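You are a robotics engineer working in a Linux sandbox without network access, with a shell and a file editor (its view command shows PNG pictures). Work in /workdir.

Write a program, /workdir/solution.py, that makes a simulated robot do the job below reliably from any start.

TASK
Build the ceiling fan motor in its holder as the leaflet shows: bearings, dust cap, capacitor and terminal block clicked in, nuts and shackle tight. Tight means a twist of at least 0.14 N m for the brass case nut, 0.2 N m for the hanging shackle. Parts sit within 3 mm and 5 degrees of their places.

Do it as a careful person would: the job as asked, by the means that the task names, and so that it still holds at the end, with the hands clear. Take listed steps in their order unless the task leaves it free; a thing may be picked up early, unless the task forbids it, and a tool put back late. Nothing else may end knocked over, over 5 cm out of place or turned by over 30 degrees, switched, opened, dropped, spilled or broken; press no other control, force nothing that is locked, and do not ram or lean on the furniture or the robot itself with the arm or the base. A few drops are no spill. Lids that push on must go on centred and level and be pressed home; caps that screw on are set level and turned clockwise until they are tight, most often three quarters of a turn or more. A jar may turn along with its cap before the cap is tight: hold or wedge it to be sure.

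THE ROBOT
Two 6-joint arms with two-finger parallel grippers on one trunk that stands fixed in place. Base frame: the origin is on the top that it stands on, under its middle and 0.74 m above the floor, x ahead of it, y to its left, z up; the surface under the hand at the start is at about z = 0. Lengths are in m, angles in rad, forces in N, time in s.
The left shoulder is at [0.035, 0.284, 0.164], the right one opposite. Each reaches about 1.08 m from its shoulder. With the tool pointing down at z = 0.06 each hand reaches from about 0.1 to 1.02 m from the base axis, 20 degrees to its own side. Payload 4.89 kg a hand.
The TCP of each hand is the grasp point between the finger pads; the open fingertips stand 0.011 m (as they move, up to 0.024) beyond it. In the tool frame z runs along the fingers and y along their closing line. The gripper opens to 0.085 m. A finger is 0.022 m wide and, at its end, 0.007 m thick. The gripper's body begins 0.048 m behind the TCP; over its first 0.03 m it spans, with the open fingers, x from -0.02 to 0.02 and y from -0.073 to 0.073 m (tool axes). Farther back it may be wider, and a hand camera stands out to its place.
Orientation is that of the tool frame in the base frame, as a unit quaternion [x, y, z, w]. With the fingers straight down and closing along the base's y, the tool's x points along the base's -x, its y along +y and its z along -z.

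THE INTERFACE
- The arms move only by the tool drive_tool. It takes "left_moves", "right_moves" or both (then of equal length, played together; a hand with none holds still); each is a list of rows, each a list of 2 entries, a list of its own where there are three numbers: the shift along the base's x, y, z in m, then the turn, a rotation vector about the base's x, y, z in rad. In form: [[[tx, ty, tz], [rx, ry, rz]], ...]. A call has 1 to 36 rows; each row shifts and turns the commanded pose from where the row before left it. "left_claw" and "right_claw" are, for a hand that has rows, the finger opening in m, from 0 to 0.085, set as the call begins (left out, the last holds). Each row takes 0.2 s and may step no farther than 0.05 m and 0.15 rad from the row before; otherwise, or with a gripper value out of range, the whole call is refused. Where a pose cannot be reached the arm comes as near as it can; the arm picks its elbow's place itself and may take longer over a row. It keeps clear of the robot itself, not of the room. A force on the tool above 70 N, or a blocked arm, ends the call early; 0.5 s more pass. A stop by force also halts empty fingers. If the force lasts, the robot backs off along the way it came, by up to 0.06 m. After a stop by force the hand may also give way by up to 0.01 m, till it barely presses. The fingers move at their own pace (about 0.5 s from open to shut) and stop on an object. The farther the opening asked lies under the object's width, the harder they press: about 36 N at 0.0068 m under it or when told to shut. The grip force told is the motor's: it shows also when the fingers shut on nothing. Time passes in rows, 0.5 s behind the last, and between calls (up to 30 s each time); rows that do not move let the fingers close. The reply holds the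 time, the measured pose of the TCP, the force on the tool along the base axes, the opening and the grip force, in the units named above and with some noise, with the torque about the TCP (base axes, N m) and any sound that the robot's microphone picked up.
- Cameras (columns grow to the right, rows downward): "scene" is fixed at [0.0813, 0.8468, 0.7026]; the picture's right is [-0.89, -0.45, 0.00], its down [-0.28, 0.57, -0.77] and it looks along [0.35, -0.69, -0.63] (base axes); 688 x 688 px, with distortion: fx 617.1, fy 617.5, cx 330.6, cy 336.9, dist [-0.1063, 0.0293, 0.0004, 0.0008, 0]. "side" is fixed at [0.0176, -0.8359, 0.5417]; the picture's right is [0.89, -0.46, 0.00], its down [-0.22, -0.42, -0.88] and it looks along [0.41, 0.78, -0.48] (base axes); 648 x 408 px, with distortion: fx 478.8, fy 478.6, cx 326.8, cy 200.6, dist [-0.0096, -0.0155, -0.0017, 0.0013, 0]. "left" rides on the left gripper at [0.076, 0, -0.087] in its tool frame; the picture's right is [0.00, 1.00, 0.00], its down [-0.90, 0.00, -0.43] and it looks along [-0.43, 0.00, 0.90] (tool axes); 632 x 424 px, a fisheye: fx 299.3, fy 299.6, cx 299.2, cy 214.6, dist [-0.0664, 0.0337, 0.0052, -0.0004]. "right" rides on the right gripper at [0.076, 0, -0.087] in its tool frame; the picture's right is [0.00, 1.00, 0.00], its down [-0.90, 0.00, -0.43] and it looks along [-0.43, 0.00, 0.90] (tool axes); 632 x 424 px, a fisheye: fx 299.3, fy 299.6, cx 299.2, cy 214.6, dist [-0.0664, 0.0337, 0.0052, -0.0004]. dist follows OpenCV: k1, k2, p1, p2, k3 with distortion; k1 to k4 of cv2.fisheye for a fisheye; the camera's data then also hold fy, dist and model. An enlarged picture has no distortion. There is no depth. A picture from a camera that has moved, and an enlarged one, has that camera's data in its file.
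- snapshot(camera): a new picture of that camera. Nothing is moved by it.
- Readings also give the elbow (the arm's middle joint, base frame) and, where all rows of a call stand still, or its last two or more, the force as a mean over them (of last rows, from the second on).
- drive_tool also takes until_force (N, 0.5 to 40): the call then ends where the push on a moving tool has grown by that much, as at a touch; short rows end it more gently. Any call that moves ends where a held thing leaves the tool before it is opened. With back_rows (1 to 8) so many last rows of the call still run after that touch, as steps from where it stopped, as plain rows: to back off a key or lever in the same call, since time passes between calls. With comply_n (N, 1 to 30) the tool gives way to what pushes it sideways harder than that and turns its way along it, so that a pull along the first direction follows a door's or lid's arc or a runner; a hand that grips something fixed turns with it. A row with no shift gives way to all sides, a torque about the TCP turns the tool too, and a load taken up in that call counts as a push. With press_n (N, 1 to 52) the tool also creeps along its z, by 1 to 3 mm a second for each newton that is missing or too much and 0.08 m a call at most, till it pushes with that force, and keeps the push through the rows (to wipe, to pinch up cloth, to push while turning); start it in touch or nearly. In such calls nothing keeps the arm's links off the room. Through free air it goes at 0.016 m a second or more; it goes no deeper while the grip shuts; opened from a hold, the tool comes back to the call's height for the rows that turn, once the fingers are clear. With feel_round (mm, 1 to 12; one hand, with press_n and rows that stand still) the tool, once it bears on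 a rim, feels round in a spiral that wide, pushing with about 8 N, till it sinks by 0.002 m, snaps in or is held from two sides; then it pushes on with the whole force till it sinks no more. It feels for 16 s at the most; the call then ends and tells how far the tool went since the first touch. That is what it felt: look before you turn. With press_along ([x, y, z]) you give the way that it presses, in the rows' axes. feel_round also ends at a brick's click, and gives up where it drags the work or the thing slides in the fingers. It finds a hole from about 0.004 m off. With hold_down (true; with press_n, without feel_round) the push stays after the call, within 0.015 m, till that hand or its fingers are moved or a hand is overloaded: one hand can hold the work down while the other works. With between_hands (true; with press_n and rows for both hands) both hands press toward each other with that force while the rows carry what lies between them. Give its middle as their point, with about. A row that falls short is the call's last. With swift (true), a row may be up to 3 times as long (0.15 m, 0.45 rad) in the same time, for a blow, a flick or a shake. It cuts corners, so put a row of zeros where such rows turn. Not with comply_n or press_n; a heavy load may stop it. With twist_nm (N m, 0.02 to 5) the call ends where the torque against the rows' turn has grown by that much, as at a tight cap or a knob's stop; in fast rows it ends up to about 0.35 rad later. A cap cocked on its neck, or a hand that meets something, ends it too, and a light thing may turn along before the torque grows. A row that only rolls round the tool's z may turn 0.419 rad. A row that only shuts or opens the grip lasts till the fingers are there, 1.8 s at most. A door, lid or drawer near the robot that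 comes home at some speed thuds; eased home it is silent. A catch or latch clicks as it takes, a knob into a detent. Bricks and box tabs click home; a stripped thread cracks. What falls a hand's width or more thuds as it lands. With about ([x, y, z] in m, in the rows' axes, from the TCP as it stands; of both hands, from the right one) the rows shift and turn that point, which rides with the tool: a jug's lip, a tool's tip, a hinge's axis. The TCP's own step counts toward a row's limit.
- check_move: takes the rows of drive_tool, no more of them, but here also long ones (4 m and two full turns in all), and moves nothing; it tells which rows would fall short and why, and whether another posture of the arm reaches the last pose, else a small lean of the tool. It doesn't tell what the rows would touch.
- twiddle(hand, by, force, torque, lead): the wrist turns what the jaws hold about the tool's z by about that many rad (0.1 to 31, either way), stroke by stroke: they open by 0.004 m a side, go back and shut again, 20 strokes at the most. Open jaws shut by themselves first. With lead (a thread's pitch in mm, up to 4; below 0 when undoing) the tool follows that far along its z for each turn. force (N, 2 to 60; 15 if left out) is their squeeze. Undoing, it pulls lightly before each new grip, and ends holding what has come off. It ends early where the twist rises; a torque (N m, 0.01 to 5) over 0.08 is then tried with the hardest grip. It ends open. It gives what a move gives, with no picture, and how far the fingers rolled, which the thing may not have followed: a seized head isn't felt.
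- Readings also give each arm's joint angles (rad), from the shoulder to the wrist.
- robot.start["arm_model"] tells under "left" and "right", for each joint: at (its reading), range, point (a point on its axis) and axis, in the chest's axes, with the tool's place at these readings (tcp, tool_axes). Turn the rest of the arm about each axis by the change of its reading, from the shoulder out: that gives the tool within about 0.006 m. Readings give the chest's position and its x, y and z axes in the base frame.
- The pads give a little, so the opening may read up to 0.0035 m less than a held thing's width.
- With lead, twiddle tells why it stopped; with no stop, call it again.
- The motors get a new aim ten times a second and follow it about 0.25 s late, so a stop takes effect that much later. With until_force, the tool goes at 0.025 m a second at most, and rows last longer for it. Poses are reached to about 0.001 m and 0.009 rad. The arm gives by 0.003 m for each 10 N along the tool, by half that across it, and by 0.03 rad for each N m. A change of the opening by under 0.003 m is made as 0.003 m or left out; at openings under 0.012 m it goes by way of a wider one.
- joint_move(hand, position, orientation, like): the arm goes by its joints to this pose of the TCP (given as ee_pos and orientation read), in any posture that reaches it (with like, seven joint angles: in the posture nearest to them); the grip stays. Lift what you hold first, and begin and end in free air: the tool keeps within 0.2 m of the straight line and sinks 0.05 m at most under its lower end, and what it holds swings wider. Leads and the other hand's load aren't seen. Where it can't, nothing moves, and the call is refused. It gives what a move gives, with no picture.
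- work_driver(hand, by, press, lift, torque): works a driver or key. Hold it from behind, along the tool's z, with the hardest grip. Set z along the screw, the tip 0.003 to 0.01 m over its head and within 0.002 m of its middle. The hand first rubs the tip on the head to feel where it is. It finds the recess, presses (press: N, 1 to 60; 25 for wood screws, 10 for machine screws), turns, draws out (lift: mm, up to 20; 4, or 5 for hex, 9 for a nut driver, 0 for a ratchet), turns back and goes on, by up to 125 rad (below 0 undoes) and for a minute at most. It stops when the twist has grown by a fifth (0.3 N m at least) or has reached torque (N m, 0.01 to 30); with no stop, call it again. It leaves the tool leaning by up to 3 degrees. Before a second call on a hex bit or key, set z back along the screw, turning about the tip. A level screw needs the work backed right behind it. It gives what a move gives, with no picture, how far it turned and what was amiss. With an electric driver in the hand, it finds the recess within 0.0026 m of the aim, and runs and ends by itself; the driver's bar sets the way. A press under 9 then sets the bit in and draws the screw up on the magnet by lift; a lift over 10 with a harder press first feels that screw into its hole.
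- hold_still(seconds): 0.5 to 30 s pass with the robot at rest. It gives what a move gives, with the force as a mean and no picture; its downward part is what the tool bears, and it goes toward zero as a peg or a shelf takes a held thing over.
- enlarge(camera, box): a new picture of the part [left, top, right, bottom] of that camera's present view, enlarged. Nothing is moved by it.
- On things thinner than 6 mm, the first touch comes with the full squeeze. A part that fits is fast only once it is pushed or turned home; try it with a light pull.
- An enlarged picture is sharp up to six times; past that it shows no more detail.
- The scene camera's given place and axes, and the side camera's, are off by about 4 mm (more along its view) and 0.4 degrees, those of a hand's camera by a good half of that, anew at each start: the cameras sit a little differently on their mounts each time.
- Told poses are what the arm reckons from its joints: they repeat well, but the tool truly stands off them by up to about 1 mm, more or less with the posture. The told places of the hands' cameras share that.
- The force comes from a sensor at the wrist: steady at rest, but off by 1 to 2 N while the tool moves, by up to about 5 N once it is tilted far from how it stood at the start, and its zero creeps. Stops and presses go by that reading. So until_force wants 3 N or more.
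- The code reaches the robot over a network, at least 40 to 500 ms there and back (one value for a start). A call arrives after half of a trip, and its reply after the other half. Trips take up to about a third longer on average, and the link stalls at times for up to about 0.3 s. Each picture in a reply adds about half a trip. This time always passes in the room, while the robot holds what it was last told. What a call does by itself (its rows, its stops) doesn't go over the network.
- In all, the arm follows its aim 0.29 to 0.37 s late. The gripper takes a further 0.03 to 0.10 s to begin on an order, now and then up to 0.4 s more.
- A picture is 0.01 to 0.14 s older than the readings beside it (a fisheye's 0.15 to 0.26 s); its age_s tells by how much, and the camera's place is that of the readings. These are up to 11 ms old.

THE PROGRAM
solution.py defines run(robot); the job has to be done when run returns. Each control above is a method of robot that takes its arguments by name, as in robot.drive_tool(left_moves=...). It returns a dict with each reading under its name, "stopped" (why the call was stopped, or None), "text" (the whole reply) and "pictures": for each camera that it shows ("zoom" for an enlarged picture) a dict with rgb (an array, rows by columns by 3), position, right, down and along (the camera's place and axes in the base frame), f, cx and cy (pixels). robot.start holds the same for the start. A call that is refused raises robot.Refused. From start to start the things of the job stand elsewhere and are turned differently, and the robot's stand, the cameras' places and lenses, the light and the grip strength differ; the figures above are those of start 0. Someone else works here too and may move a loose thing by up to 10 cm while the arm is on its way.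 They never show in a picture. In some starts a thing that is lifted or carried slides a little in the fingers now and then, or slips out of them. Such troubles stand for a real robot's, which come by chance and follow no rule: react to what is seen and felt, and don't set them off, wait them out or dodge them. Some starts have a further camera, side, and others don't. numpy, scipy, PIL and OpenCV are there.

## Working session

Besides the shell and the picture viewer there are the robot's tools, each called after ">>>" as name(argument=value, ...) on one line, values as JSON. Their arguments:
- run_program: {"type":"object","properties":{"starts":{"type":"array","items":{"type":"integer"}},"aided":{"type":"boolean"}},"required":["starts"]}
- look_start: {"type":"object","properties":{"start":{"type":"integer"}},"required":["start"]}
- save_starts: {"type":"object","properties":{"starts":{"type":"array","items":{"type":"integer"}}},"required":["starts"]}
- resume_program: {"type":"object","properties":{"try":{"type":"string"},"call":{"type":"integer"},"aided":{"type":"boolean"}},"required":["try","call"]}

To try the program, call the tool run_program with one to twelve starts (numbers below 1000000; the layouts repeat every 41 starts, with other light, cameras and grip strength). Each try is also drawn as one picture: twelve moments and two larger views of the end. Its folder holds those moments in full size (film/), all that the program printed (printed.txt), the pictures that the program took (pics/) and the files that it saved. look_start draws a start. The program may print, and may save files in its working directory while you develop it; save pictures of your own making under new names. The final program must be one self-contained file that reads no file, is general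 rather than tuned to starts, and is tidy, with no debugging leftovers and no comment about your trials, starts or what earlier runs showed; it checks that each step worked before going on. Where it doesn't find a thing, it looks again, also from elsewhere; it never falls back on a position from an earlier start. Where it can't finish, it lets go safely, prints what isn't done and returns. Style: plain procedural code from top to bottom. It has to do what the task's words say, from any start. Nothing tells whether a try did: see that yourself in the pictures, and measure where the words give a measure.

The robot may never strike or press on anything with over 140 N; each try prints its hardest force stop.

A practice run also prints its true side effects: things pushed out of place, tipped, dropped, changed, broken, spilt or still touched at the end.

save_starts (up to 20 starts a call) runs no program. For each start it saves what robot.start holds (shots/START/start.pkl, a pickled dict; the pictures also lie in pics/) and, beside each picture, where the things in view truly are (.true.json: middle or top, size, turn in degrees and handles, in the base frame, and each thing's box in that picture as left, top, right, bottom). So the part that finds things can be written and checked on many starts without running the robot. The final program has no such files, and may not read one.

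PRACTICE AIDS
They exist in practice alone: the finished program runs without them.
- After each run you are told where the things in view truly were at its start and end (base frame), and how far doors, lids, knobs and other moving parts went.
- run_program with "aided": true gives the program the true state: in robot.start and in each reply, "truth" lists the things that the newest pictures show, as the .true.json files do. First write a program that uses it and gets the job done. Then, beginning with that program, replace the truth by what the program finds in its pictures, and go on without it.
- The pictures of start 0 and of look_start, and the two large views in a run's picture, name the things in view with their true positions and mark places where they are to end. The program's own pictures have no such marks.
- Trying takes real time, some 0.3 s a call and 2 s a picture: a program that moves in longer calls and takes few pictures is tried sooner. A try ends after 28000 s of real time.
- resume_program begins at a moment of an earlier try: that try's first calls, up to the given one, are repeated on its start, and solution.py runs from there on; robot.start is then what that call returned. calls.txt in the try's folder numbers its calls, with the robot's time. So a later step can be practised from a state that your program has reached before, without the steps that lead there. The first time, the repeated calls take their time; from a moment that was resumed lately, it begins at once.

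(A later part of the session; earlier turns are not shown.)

>>> run_program(starts=[0,1,2,3,4,5,6,7,8,10,11,12], aided=true)

```text
start 0: the program ran to its end; ended at 259 s after 108 calls; force stops 0; side effects: none; picture: runs/050_start0/film.png
truly, at the start (base frame, m): bright rotor ring middle [0.621, 0.421, 0.01], turned 5.0 degrees; rewound stator middle [0.441, -0.148, 0.082], turned -69.0 degrees; brass spacer middle [0.227, -0.244, 0.007], turned -83.0 degrees; small copper-brown cover middle [0.44, 0.23, 0.019], turned -90.0 degrees; case washer middle [0.438, -0.259, 0.021], turned -90.0 degrees; case washer middle [0.438, -0.305, 0.021], turned -90.0 degrees; case washer middle [0.438, -0.351, 0.021], turned -90.0 degrees; blue carrier plate middle [0.204, 0.397, 0.014], turned -13.0 degrees; black rubber sleeve middle [0.301, -0.342, 0.014], turned -51.0 degrees; copper-brown canopy middle [0.176, 0.147, 0.034], turned 104.0 degrees; red-sealed bearing middle [0.184, -0.294, 0.005], turned 33.0 degrees; brass case nut middle [0.214, 0.016, 0.01], turned 49.0 degrees; brass case nut middle [0.238, -0.057, 0.01], turned 30.0 degrees; brass case nut middle [0.23, -0.382, 0.01], turned 114.0 degrees; blue-sealed bearing middle [0.261, -0.148, 0.006], turned -2.0 degrees; steel dust cap middle [0.548, -0.386, 0.006], turned 168.0 degrees
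truly, at the end (base frame, m): bright rotor ring middle [0.621, 0.421, 0.01], turned 5.0 degrees; rewound stator middle [0.441, -0.148, 0.082], turned -69.0 degrees; brass spacer middle [0.227, -0.244, 0.007], turned -83.0 degrees; small copper-brown cover middle [0.44, 0.23, 0.019], turned -90.0 degrees; case washer middle [0.31, -0.432, 0.001], turned -86.0 degrees; case washer middle [0.438, -0.305, 0.021], turned -90.0 degrees; case washer middle [0.438, -0.351, 0.021], turned -90.0 degrees; blue carrier plate middle [0.204, 0.397, 0.014], turned -13.0 degrees; black rubber sleeve middle [0.301, -0.342, 0.014], turned -51.0 degrees; copper-brown canopy middle [0.176, 0.147, 0.034], turned 104.0 degrees; red-sealed bearing middle [0.184, -0.294, 0.005], turned 33.0 degrees; brass case nut middle [0.214, 0.016, 0.01], turned 49.0 degrees; brass case nut middle [0.238, -0.057, 0.01], turned 30.0 degrees; brass case nut middle [0.23, -0.382, 0.01], turned 114.0 degrees; blue-sealed bearing middle [0.261, -0.148, 0.006], turned -2.0 degrees; steel dust cap middle [0.548, -0.386, 0.006], turned 168.0 degrees

start 1: the program ran to its end; ended at 465 s after 200 calls; force stops 0; side effects: none; picture: runs/050_start1/film.png
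truly, at the start (base frame, m): bright rotor ring middle [0.311, 0.355, 0.01], turned 80.0 degrees; rewound stator middle [0.46, -0.209, 0.082], turned -96.0 degrees; brass spacer middle [0.339, -0.334, 0.01], turned 85.0 degrees; small copper-brown cover middle [0.417, 0.178, 0.019], turned -93.0 degrees; case washer middle [0.427, -0.308, 0.021], turned -89.0 degrees; case washer middle [0.428, -0.354, 0.021], turned -89.0 degrees; case washer middle [0.428, -0.4, 0.021], turned -89.0 degrees; blue carrier plate middle [0.138, -0.017, 0.014], turned 60.0 degrees; black rubber sleeve middle [0.556, -0.421, 0.014], turned 17.0 degrees; copper-brown canopy middle [0.252, 0.205, 0.034], turned 52.0 degrees; red-sealed bearing middle [0.28, -0.309, 0.005], turned 6.0 degrees; brass case nut middle [0.552, -0.324, 0.01], turned -178.0 degrees; brass case nut middle [0.379, -0.471, 0.01], turned -30.0 degrees; brass case nut middle [0.229, -0.309, 0.01], turned 137.0 degrees; blue-sealed bearing middle [0.168, -0.118, 0.006], turned -73.0 degrees; steel dust cap middle [0.487, -0.489, 0.006], turned -68.0 degrees
truly, at the end (base frame, m): bright rotor ring middle [0.311, 0.355, 0.01], turned 80.0 degrees; rewound stator middle [0.46, -0.209, 0.082], turned -96.0 degrees; brass spacer middle [0.339, -0.334, 0.01], turned 85.0 degrees; small copper-brown cover middle [0.417, 0.178, 0.019], turned -93.0 degrees; case washer middle [0.286, -0.178, 0.001], turned -135.0 degrees; case washer middle [0.428, -0.354, 0.021], turned -89.0 degrees; case washer middle [0.428, -0.4, 0.021], turned -89.0 degrees; blue carrier plate middle [0.138, -0.017, 0.014], turned 60.0 degrees; black rubber sleeve middle [0.556, -0.421, 0.014], turned 17.0 degrees; copper-brown canopy middle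 [0.252, 0.205, 0.034], turned 52.0 degrees; red-sealed bearing middle [0.28, -0.309, 0.005], turned 6.0 degrees; brass case nut middle [0.552, -0.324, 0.01], turned -178.0 degrees; brass case nut middle [0.379, -0.471, 0.01], turned -30.0 degrees; brass case nut middle [0.229, -0.309, 0.01], turned 137.0 degrees; blue-sealed bearing middle [0.168, -0.118, 0.006], turned -73.0 degrees; steel dust cap middle [0.487, -0.489, 0.006], turned -68.0 degrees

start 2: the program ran to its end; ended at 517 s after 194 calls; force stops 0; side effects: none; picture: runs/050_start2/film.png
truly, at the start (base frame, m): bright rotor ring middle [0.592, 0.391, 0.01], turned 19.0 degrees; rewound stator middle [0.395, -0.197, 0.082], turned -91.0 degrees; brass spacer middle [0.151, -0.223, 0.01], turned -53.0 degrees; small copper-brown cover middle [0.401, 0.198, 0.019], turned -103.0 degrees; case washer middle [0.435, -0.295, 0.021], turned -90.0 degrees; case washer middle [0.435, -0.341, 0.021], turned -90.0 degrees; case washer middle [0.435, -0.387, 0.021], turned -90.0 degrees; blue carrier plate middle [0.444, 0.365, 0.014], turned -161.0 degrees; black rubber sleeve middle [0.567, -0.337, 0.014], turned -31.0 degrees; copper-brown canopy middle [0.15, 0.023, 0.034], turned -16.0 degrees; red-sealed bearing middle [0.484, 0.022, 0.005], turned -47.0 degrees; brass case nut middle [0.112, -0.17, 0.01], turned -14.0 degrees; brass case nut middle [0.244, -0.052, 0.01], turned 119.0 degrees; brass case nut middle [0.313, -0.272, 0.01], turned -32.0 degrees; blue-sealed bearing middle [0.157, -0.143, 0.006], turned 17.0 degrees; steel dust cap middle [0.118, -0.25, 0.006], turned -179.0 degrees
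truly, at the end (base frame, m): bright rotor ring middle [0.592, 0.391, 0.01], turned 19.0 degrees; rewound stator middle [0.395, -0.197, 0.082], turned -91.0 degrees; brass spacer middle [0.151, -0.223, 0.01], turned -53.0 degrees; small copper-brown cover middle [0.401, 0.198, 0.019], turned -103.0 degrees; case washer middle [0.278, -0.452, 0.001], turned -67.0 degrees; case washer middle [0.435, -0.341, 0.021], turned -90.0 degrees; case washer middle [0.435, -0.387, 0.021], turned -90.0 degrees; blue carrier plate middle [0.444, 0.365, 0.014], turned -161.0 degrees; black rubber sleeve middle [0.567, -0.337, 0.014], turned -31.0 degrees; copper-brown canopy middle [0.15, 0.023, 0.034], turned -16.0 degrees; red-sealed bearing middle [0.484, 0.022, 0.005], turned -47.0 degrees; brass case nut middle [0.112, -0.17, 0.01], turned -14.0 degrees; brass case nut middle [0.244, -0.052, 0.01], turned 119.0 degrees; brass case nut middle [0.313, -0.272, 0.01], turned -32.0 degrees; blue-sealed bearing middle [0.157, -0.143, 0.006], turned 17.0 degrees; steel dust cap middle [0.118, -0.25, 0.006], turned -179.0 degrees

start 3: the program ran to its end; ended at 252 s after 115 calls; force stops 0; side effects: none; picture: runs/050_start3/film.png
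truly, at the start (base frame, m): bright rotor ring middle [0.564, 0.387, 0.01], turned 50.0 degrees; rewound stator middle [0.436, -0.203, 0.082], turned -107.0 degrees; brass spacer middle [0.234, -0.273, 0.007], turned 39.0 degrees; small copper-brown cover middle [0.425, 0.176, 0.019], turned -94.0 degrees; case washer middle [0.404, -0.345, 0.021], turned -68.0 degrees; case washer middle [0.421, -0.388, 0.021], turned -68.0 degrees; case washer middle [0.439, -0.43, 0.021], turned -68.0 degrees; blue carrier plate middle [0.31, 0.378, 0.014], turned 90.0 degrees; black rubber sleeve middle [0.574, -0.282, 0.014], turned 176.0 degrees; copper-brown canopy middle [0.114, 0.095, 0.034], turned 40.0 degrees; red-sealed bearing middle [0.314, -0.153, 0.005], turned -13.0 degrees; brass case nut middle [0.24, -0.161, 0.01], turned 173.0 degrees; brass case nut middle [0.335, -0.206, 0.01], turned 156.0 degrees; brass case nut middle [0.399, -0.479, 0.022], turned -83.0 degrees; blue-sealed bearing middle [0.267, -0.305, 0.006], turned 126.0 degrees; steel dust cap middle [0.216, -0.06, 0.006], turned -51.0 degrees
truly, at the end (base frame, m): bright rotor ring middle [0.564, 0.387, 0.01], turned 50.0 degrees; rewound stator middle [0.436, -0.203, 0.082], turned -107.0 degrees; brass spacer middle [0.234, -0.273, 0.007], turned 39.0 degrees; small copper-brown cover middle [0.425, 0.176, 0.019], turned -94.0 degrees; case washer middle [0.404, -0.345, 0.021], turned -68.0 degrees; case washer middle [0.421, -0.388, 0.021], turned -68.0 degrees; case washer middle [0.3, -0.48, 0.001], turned -70.0 degrees; blue carrier plate middle [0.31, 0.378, 0.014], turned 90.0 degrees; black rubber sleeve middle [0.574, -0.282, 0.014], turned 176.0 degrees; copper-brown canopy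 middle [0.114, 0.095, 0.034], turned 40.0 degrees; red-sealed bearing middle [0.314, -0.153, 0.005], turned -13.0 degrees; brass case nut middle [0.24, -0.161, 0.01], turned 173.0 degrees; brass case nut middle [0.335, -0.206, 0.01], turned 156.0 degrees; brass case nut middle [0.402, -0.478, 0.022], turned 6.0 degrees; blue-sealed bearing middle [0.267, -0.305, 0.006], turned 126.0 degrees; steel dust cap middle [0.216, -0.06, 0.006], turned -51.0 degrees

start 4: the program ran to its end; ended at 362 s after 170 calls; force stops 0; side effects: none; picture: runs/050_start4/film.png
truly, at the start (base frame, m): bright rotor ring middle [0.533, 0.332, 0.01], turned 109.0 degrees; rewound stator middle [0.407, -0.244, 0.082], turned -78.0 degrees; brass spacer middle [0.213, -0.484, 0.007], turned 25.0 degrees; small copper-brown cover middle [0.383, 0.138, 0.019], turned -89.0 degrees; case washer middle [0.375, -0.347, 0.021], turned -91.0 degrees; case washer middle [0.374, -0.393, 0.021], turned -91.0 degrees; case washer middle [0.374, -0.439, 0.021], turned -91.0 degrees; blue carrier plate middle [0.245, 0.229, 0.014], turned 88.0 degrees; black rubber sleeve middle [0.213, -0.353, 0.014], turned 167.0 degrees; copper-brown canopy middle [0.143, 0.087, 0.034], turned -116.0 degrees; red-sealed bearing middle [0.437, -0.076, 0.005], turned 63.0 degrees; brass case nut middle [0.404, -0.508, 0.01], turned -173.0 degrees; brass case nut middle [0.284, -0.264, 0.01], turned 165.0 degrees; brass case nut middle [0.487, -0.438, 0.01], turned -125.0 degrees; blue-sealed bearing middle [0.265, -0.379, 0.006], turned 54.0 degrees; steel dust cap middle [0.184, -0.077, 0.006], turned -179.0 degrees
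truly, at the end (base frame, m): bright rotor ring middle [0.533, 0.332, 0.01], turned 109.0 degrees; rewound stator middle [0.407, -0.244, 0.082], turned -78.0 degrees; brass spacer middle [0.213, -0.484, 0.007], turned 25.0 degrees; small copper-brown cover middle [0.383, 0.138, 0.019], turned -89.0 degrees; case washer middle [0.554, -0.288, 0.001], turned 150.0 degrees; case washer middle [0.374, -0.393, 0.021], turned -91.0 degrees; case washer middle [0.374, -0.439, 0.021], turned -91.0 degrees; blue carrier plate middle [0.245, 0.229, 0.014], turned 88.0 degrees; black rubber sleeve middle [0.213, -0.353, 0.014], turned 167.0 degrees; copper-brown canopy middle [0.143, 0.087, 0.034], turned -116.0 degrees; red-sealed bearing middle [0.437, -0.076, 0.005], turned 63.0 degrees; brass case nut middle [0.404, -0.508, 0.01], turned -173.0 degrees; brass case nut middle [0.284, -0.264, 0.01], turned 165.0 degrees; brass case nut middle [0.487, -0.438, 0.01], turned -125.0 degrees; blue-sealed bearing middle [0.265, -0.379, 0.006], turned 54.0 degrees; steel dust cap middle [0.184, -0.077, 0.006], turned -179.0 degrees

start 5: the program ran to its end; ended at 503 s after 195 calls; force stops 0; side effects: none; picture: runs/050_start5/film.png
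truly, at the start (base frame, m): bright rotor ring middle [0.588, 0.284, 0.01], turned -86.0 degrees; rewound stator middle [0.167, -0.17, 0.078], turned 51.0 degrees; brass spacer middle [0.511, -0.494, 0.019], turned -15.0 degrees; small copper-brown cover middle [0.397, 0.121, 0.019], turned -92.0 degrees; case washer middle [0.464, -0.403, 0.021], turned -97.0 degrees; case washer middle [0.459, -0.449, 0.021], turned -97.0 degrees; case washer middle [0.454, -0.495, 0.021], turned -97.0 degrees; blue carrier plate middle [0.243, 0.17, 0.014], turned -60.0 degrees; black rubber sleeve middle [0.515, -0.562, 0.014], turned 108.0 degrees; copper-brown canopy middle [0.168, 0.039, 0.034], turned -7.0 degrees; red-sealed bearing middle [0.328, -0.297, 0.005], turned 105.0 degrees; brass case nut middle [0.25, -0.406, 0.01], turned 52.0 degrees; brass case nut middle [0.276, -0.293, 0.01], turned -178.0 degrees; brass case nut middle [0.576, -0.479, 0.01], turned -152.0 degrees; blue-sealed bearing middle [0.192, -0.514, 0.006], turned 44.0 degrees; steel dust cap middle [0.331, -0.409, 0.006], turned -66.0 degrees
truly, at the end (base frame, m): bright rotor ring middle [0.588, 0.284, 0.01], turned -86.0 degrees; rewound stator middle [0.167, -0.17, 0.078], turned 51.0 degrees; brass spacer middle [0.511, -0.494, 0.019], turned -15.0 degrees; small copper-brown cover middle [0.397, 0.121, 0.019], turned -92.0 degrees; case washer middle [0.304, -0.479, 0.001], turned -91.0 degrees; case washer middle [0.459, -0.449, 0.021], turned -97.0 degrees; case washer middle [0.454, -0.495, 0.021], turned -97.0 degrees; blue carrier plate middle [0.243, 0.17, 0.014], turned -60.0 degrees; black rubber sleeve middle [0.515, -0.562, 0.014], turned 108.0 degrees; copper-brown canopy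 middle [0.168, 0.039, 0.034], turned -7.0 degrees; red-sealed bearing middle [0.328, -0.297, 0.005], turned 105.0 degrees; brass case nut middle [0.25, -0.406, 0.01], turned 52.0 degrees; brass case nut middle [0.276, -0.293, 0.01], turned -178.0 degrees; brass case nut middle [0.576, -0.479, 0.01], turned -152.0 degrees; blue-sealed bearing middle [0.192, -0.514, 0.006], turned 44.0 degrees; steel dust cap middle [0.308, -0.346, 0.006], turned -71.0 degrees

start 6: the program ran to its end; ended at 516 s after 204 calls; force stops 1, the hardest at 70 N; side effects: none; picture: runs/050_start6/film.png
truly, at the start (base frame, m): bright rotor ring middle [0.444, 0.241, 0.01], turned -177.0 degrees; rewound stator middle [0.402, -0.279, 0.082], turned -83.0 degrees; brass spacer middle [0.356, -0.584, 0.007], turned 108.0 degrees; small copper-brown cover middle [0.39, 0.08, 0.019], turned -90.0 degrees; case washer middle [0.35, -0.423, 0.021], turned -93.0 degrees; case washer middle [0.348, -0.469, 0.021], turned -93.0 degrees; case washer middle [0.345, -0.515, 0.021], turned -93.0 degrees; blue carrier plate middle [0.281, 0.263, 0.014], turned -82.0 degrees; black rubber sleeve middle [0.207, -0.388, 0.014], turned 153.0 degrees; copper-brown canopy middle [0.142, 0.07, 0.034], turned 79.0 degrees; red-sealed bearing middle [0.226, -0.244, 0.005], turned -8.0 degrees; brass case nut middle [0.198, -0.161, 0.01], turned -8.0 degrees; brass case nut middle [0.322, -0.342, 0.01], turned -58.0 degrees; brass case nut middle [0.279, -0.359, 0.01], turned -87.0 degrees; blue-sealed bearing middle [0.104, -0.026, 0.006], turned -45.0 degrees; steel dust cap middle [0.12, -0.239, 0.006], turned 129.0 degrees
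truly, at the end (base frame, m): bright rotor ring middle [0.444, 0.241, 0.01], turned -177.0 degrees; rewound stator middle [0.402, -0.279, 0.082], turned -83.0 degrees; brass spacer middle [0.356, -0.584, 0.007], turned 108.0 degrees; small copper-brown cover middle [0.39, 0.08, 0.019], turned -90.0 degrees; case washer middle [0.35, -0.423, 0.021], turned -93.0 degrees; case washer middle [0.348, -0.469, 0.021], turned -93.0 degrees; case washer middle [0.542, -0.532, 0.001], turned -112.0 degrees; blue carrier plate middle [0.281, 0.263, 0.014], turned -82.0 degrees; black rubber sleeve middle [0.207, -0.388, 0.014], turned 153.0 degrees; copper-brown canopy middle [0.142, 0.07, 0.034], turned 79.0 degrees; red-sealed bearing middle [0.226, -0.244, 0.005], turned -8.0 degrees; brass case nut middle [0.198, -0.161, 0.01], turned -8.0 degrees; brass case nut middle [0.322, -0.342, 0.01], turned -58.0 degrees; brass case nut middle [0.279, -0.359, 0.01], turned -87.0 degrees; blue-sealed bearing middle [0.104, -0.026, 0.006], turned -45.0 degrees; steel dust cap middle [0.12, -0.239, 0.006], turned 129.0 degrees

start 7: the program ran to its end; ended at 432 s after 196 calls; force stops 1, the hardest at 70 N; side effects: none; picture: runs/050_start7/film.png
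truly, at the start (base frame, m): bright rotor ring middle [0.538, 0.366, 0.01], turned 84.0 degrees; rewound stator middle [0.16, -0.062, 0.078], turned -77.0 degrees; brass spacer middle [0.172, -0.169, 0.011], turned -8.0 degrees; small copper-brown cover middle [0.44, 0.18, 0.019], turned -90.0 degrees; case washer middle [0.432, -0.308, 0.021], turned -87.0 degrees; case washer middle [0.435, -0.354, 0.021], turned -87.0 degrees; case washer middle [0.437, -0.399, 0.021], turned -87.0 degrees; blue carrier plate middle [0.392, 0.349, 0.014], turned 169.0 degrees; black rubber sleeve middle [0.529, -0.297, 0.014], turned -132.0 degrees; copper-brown canopy middle [0.176, 0.073, 0.034], turned 29.0 degrees; red-sealed bearing middle [0.197, -0.159, 0.005], turned -54.0 degrees; brass case nut middle [0.374, -0.422, 0.022], turned 169.0 degrees; brass case nut middle [0.362, -0.166, 0.01], turned -65.0 degrees; brass case nut middle [0.584, -0.35, 0.014], turned -154.0 degrees; blue-sealed bearing middle [0.619, -0.333, 0.006], turned 14.0 degrees; steel dust cap middle [0.151, -0.294, 0.006], turned -19.0 degrees
truly, at the end (base frame, m): bright rotor ring middle [0.538, 0.366, 0.01], turned 84.0 degrees; rewound stator middle [0.16, -0.062, 0.078], turned -77.0 degrees; brass spacer middle [0.172, -0.169, 0.011], turned -8.0 degrees; small copper-brown cover middle [0.44, 0.18, 0.019], turned -90.0 degrees; case washer middle [0.543, -0.414, 0.001], turned -169.0 degrees; case washer middle [0.435, -0.354, 0.021], turned -87.0 degrees; case washer middle [0.437, -0.399, 0.021], turned -87.0 degrees; blue carrier plate middle [0.392, 0.349, 0.014], turned 169.0 degrees; black rubber sleeve middle [0.529, -0.297, 0.014], turned -132.0 degrees; copper-brown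 canopy middle [0.176, 0.073, 0.034], turned 29.0 degrees; red-sealed bearing middle [0.197, -0.159, 0.005], turned -54.0 degrees; brass case nut middle [0.374, -0.422, 0.022], turned 168.0 degrees; brass case nut middle [0.362, -0.166, 0.01], turned -65.0 degrees; brass case nut middle [0.584, -0.35, 0.014], turned -154.0 degrees; blue-sealed bearing middle [0.619, -0.333, 0.006], turned 14.0 degrees; steel dust cap middle [0.151, -0.294, 0.006], turned -19.0 degrees

start 8: the program ran to its end; ended at 406 s after 171 calls; force stops 0; side effects: none; picture: runs/050_start8/film.png
truly, at the start (base frame, m): bright rotor ring middle [0.42, 0.26, 0.01], turned 85.0 degrees; rewound stator middle [0.44, -0.299, 0.082], turned -84.0 degrees; brass spacer middle [0.243, -0.432, 0.007], turned 81.0 degrees; small copper-brown cover middle [0.419, 0.087, 0.019], turned -98.0 degrees; case washer middle [0.434, -0.407, 0.021], turned -88.0 degrees; case washer middle [0.435, -0.453, 0.021], turned -88.0 degrees; case washer middle [0.437, -0.499, 0.021], turned -88.0 degrees; blue carrier plate middle [0.241, 0.164, 0.014], turned -105.0 degrees; black rubber sleeve middle [0.183, -0.376, 0.026], turned -85.0 degrees; copper-brown canopy middle [0.193, 0.022, 0.034], turned 139.0 degrees; red-sealed bearing middle [0.181, -0.173, 0.005], turned -40.0 degrees; brass case nut middle [0.482, -0.212, 0.01], turned -7.0 degrees; brass case nut middle [0.216, -0.092, 0.014], turned -11.0 degrees; brass case nut middle [0.225, -0.246, 0.01], turned -167.0 degrees; blue-sealed bearing middle [0.193, -0.081, 0.006], turned 57.0 degrees; steel dust cap middle [0.182, -0.396, 0.006], turned -106.0 degrees
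truly, at the end (base frame, m): bright rotor ring middle [0.42, 0.26, 0.01], turned 85.0 degrees; rewound stator middle [0.44, -0.299, 0.082], turned -84.0 degrees; brass spacer middle [0.243, -0.432, 0.007], turned 81.0 degrees; small copper-brown cover middle [0.419, 0.087, 0.019], turned -98.0 degrees; case washer middle [0.373, -0.265, 0.001], turned -82.0 degrees; case washer middle [0.435, -0.453, 0.021], turned -88.0 degrees; case washer middle [0.437, -0.499, 0.021], turned -88.0 degrees; blue carrier plate middle [0.241, 0.164, 0.014], turned -105.0 degrees; black rubber sleeve middle [0.183, -0.376, 0.026], turned -85.0 degrees; copper-brown canopy middle [0.193, 0.022, 0.034], turned 139.0 degrees; red-sealed bearing middle [0.181, -0.173, 0.005], turned -40.0 degrees; brass case nut middle [0.482, -0.212, 0.01], turned -7.0 degrees; brass case nut middle [0.216, -0.092, 0.014], turned -11.0 degrees; brass case nut middle [0.225, -0.246, 0.01], turned -167.0 degrees; blue-sealed bearing middle [0.193, -0.081, 0.006], turned 57.0 degrees; steel dust cap middle [0.182, -0.396, 0.006], turned -106.0 degrees

start 10: the program ran to its end; ended at 488 s after 175 calls; force stops 0; side effects: none; picture: runs/050_start10/film.png
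truly, at the start (base frame, m): bright rotor ring middle [0.545, 0.374, 0.01], turned 106.0 degrees; rewound stator middle [0.383, -0.182, 0.082], turned -85.0 degrees; brass spacer middle [0.194, -0.153, 0.007], turned 0.0 degrees; small copper-brown cover middle [0.355, 0.215, 0.019], turned -95.0 degrees; case washer middle [0.374, -0.307, 0.021], turned -92.0 degrees; case washer middle [0.373, -0.353, 0.021], turned -92.0 degrees; case washer middle [0.371, -0.399, 0.021], turned -92.0 degrees; blue carrier plate middle [0.155, 0.188, 0.014], turned 12.0 degrees; black rubber sleeve middle [0.196, -0.187, 0.014], turned -88.0 degrees; copper-brown canopy middle [0.148, -0.03, 0.034], turned -58.0 degrees; red-sealed bearing middle [0.374, -0.494, 0.005], turned 126.0 degrees; brass case nut middle [0.144, -0.148, 0.022], turned 40.0 degrees; brass case nut middle [0.453, -0.361, 0.01], turned -25.0 degrees; brass case nut middle [0.286, -0.25, 0.01], turned 125.0 degrees; blue-sealed bearing middle [0.568, -0.282, 0.006], turned -151.0 degrees; steel dust cap middle [0.127, -0.154, 0.006], turned -139.0 degrees
truly, at the end (base frame, m): bright rotor ring middle [0.545, 0.374, 0.01], turned 106.0 degrees; rewound stator middle [0.383, -0.182, 0.082], turned -85.0 degrees; brass spacer middle [0.194, -0.153, 0.007], turned 0.0 degrees; small copper-brown cover middle [0.355, 0.215, 0.019], turned -95.0 degrees; case washer middle [0.539, -0.263, 0.001], turned 125.0 degrees; case washer middle [0.373, -0.353, 0.021], turned -92.0 degrees; case washer middle [0.371, -0.399, 0.021], turned -92.0 degrees; blue carrier plate middle [0.155, 0.188, 0.014], turned 12.0 degrees; black rubber sleeve middle [0.196, -0.187, 0.014], turned -88.0 degrees; copper-brown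 canopy middle [0.148, -0.03, 0.034], turned -58.0 degrees; red-sealed bearing middle [0.374, -0.494, 0.005], turned 126.0 degrees; brass case nut middle [0.144, -0.148, 0.022], turned 40.0 degrees; brass case nut middle [0.453, -0.361, 0.01], turned -25.0 degrees; brass case nut middle [0.286, -0.25, 0.01], turned 125.0 degrees; blue-sealed bearing middle [0.568, -0.282, 0.006], turned -151.0 degrees; steel dust cap middle [0.127, -0.154, 0.006], turned -139.0 degrees

start 11: the program ran to its end; ended at 492 s after 199 calls; force stops 0; side effects: none; picture: runs/050_start11/film.png
truly, at the start (base frame, m): bright rotor ring middle [0.502, 0.369, 0.01], turned -1.0 degrees; rewound stator middle [0.447, -0.206, 0.082], turned -81.0 degrees; brass spacer middle [0.313, -0.344, 0.007], turned 33.0 degrees; small copper-brown cover middle [0.43, 0.182, 0.019], turned -90.0 degrees; case washer middle [0.439, -0.32, 0.021], turned -89.0 degrees; case washer middle [0.44, -0.366, 0.021], turned -89.0 degrees; case washer middle [0.441, -0.412, 0.021], turned -89.0 degrees; blue carrier plate middle [0.219, 0.334, 0.014], turned 26.0 degrees; black rubber sleeve middle [0.251, -0.451, 0.014], turned -119.0 degrees; copper-brown canopy middle [0.275, 0.152, 0.034], turned -89.0 degrees; red-sealed bearing middle [0.485, -0.023, 0.005], turned 33.0 degrees; brass case nut middle [0.356, -0.336, 0.01], turned -174.0 degrees; brass case nut middle [0.354, -0.393, 0.01], turned 160.0 degrees; brass case nut middle [0.556, -0.383, 0.01], turned -109.0 degrees; blue-sealed bearing middle [0.483, -0.081, 0.006], turned 180.0 degrees; steel dust cap middle [0.186, -0.081, 0.006], turned 43.0 degrees
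truly, at the end (base frame, m): bright rotor ring middle [0.502, 0.369, 0.01], turned -1.0 degrees; rewound stator middle [0.447, -0.206, 0.082], turned -81.0 degrees; brass spacer middle [0.313, -0.344, 0.007], turned 33.0 degrees; small copper-brown cover middle [0.43, 0.182, 0.019], turned -90.0 degrees; case washer middle [0.439, -0.32, 0.021], turned -89.0 degrees; case washer middle [0.44, -0.366, 0.021], turned -89.0 degrees; case washer middle [0.317, -0.48, 0.001], turned -95.0 degrees; blue carrier plate middle [0.219, 0.334, 0.014], turned 26.0 degrees; black rubber sleeve middle [0.251, -0.451, 0.014], turned -119.0 degrees; copper-brown canopy middle [0.275, 0.152, 0.034], turned -89.0 degrees; red-sealed bearing middle [0.485, -0.023, 0.005], turned 33.0 degrees; brass case nut middle [0.356, -0.336, 0.01], turned -174.0 degrees; brass case nut middle [0.354, -0.393, 0.01], turned 160.0 degrees; brass case nut middle [0.556, -0.383, 0.01], turned -109.0 degrees; blue-sealed bearing middle [0.483, -0.081, 0.006], turned 180.0 degrees; steel dust cap middle [0.186, -0.081, 0.006], turned 43.0 degrees

start 12: the program ran to its end; ended at 245 s after 116 calls; force stops 0; side effects: none; picture: runs/050_start12/film.png
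truly, at the start (base frame, m): bright rotor ring middle [0.615, 0.302, 0.01], turned 158.0 degrees; rewound stator middle [0.463, -0.197, 0.082], turned -89.0 degrees; brass spacer middle [0.452, -0.465, 0.007], turned -14.0 degrees; small copper-brown cover middle [0.425, 0.207, 0.019], turned -81.0 degrees; case washer middle [0.438, -0.309, 0.021], turned -90.0 degrees; case washer middle [0.438, -0.355, 0.021], turned -90.0 degrees; case washer middle [0.438, -0.401, 0.021], turned -90.0 degrees; blue carrier plate middle [0.324, 0.384, 0.014], turned 93.0 degrees; black rubber sleeve middle [0.288, -0.371, 0.014], turned 154.0 degrees; copper-brown canopy middle [0.141, 0.116, 0.034], turned 39.0 degrees; red-sealed bearing middle [0.096, -0.297, 0.005], turned -27.0 degrees; brass case nut middle [0.279, -0.235, 0.01], turned 47.0 degrees; brass case nut middle [0.34, -0.177, 0.01], turned -65.0 degrees; brass case nut middle [0.37, -0.342, 0.022], turned -171.0 degrees; blue-sealed bearing middle [0.168, -0.09, 0.006], turned 180.0 degrees; steel dust cap middle [0.6, -0.333, 0.006], turned 88.0 degrees
truly, at the end (base frame, m): bright rotor ring middle [0.615, 0.302, 0.01], turned 158.0 degrees; rewound stator middle [0.463, -0.197, 0.082], turned -89.0 degrees; brass spacer middle [0.452, -0.465, 0.007], turned -14.0 degrees; small copper-brown cover middle [0.425, 0.207, 0.019], turned -81.0 degrees; case washer middle [0.299, -0.479, 0.001], turned -91.0 degrees; case washer middle [0.438, -0.355, 0.021], turned -90.0 degrees; case washer middle [0.438, -0.401, 0.021], turned -90.0 degrees; blue carrier plate middle [0.324, 0.384, 0.014], turned 93.0 degrees; black rubber sleeve middle [0.288, -0.371, 0.014], turned 154.0 degrees; copper-brown canopy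 middle [0.141, 0.116, 0.034], turned 39.0 degrees; red-sealed bearing middle [0.096, -0.297, 0.005], turned -27.0 degrees; brass case nut middle [0.279, -0.235, 0.01], turned 47.0 degrees; brass case nut middle [0.34, -0.177, 0.01], turned -65.0 degrees; brass case nut middle [0.369, -0.34, 0.022], turned 101.0 degrees; blue-sealed bearing middle [0.168, -0.09, 0.006], turned 180.0 degrees; steel dust cap middle [0.6, -0.333, 0.006], turned 88.0 degrees
```

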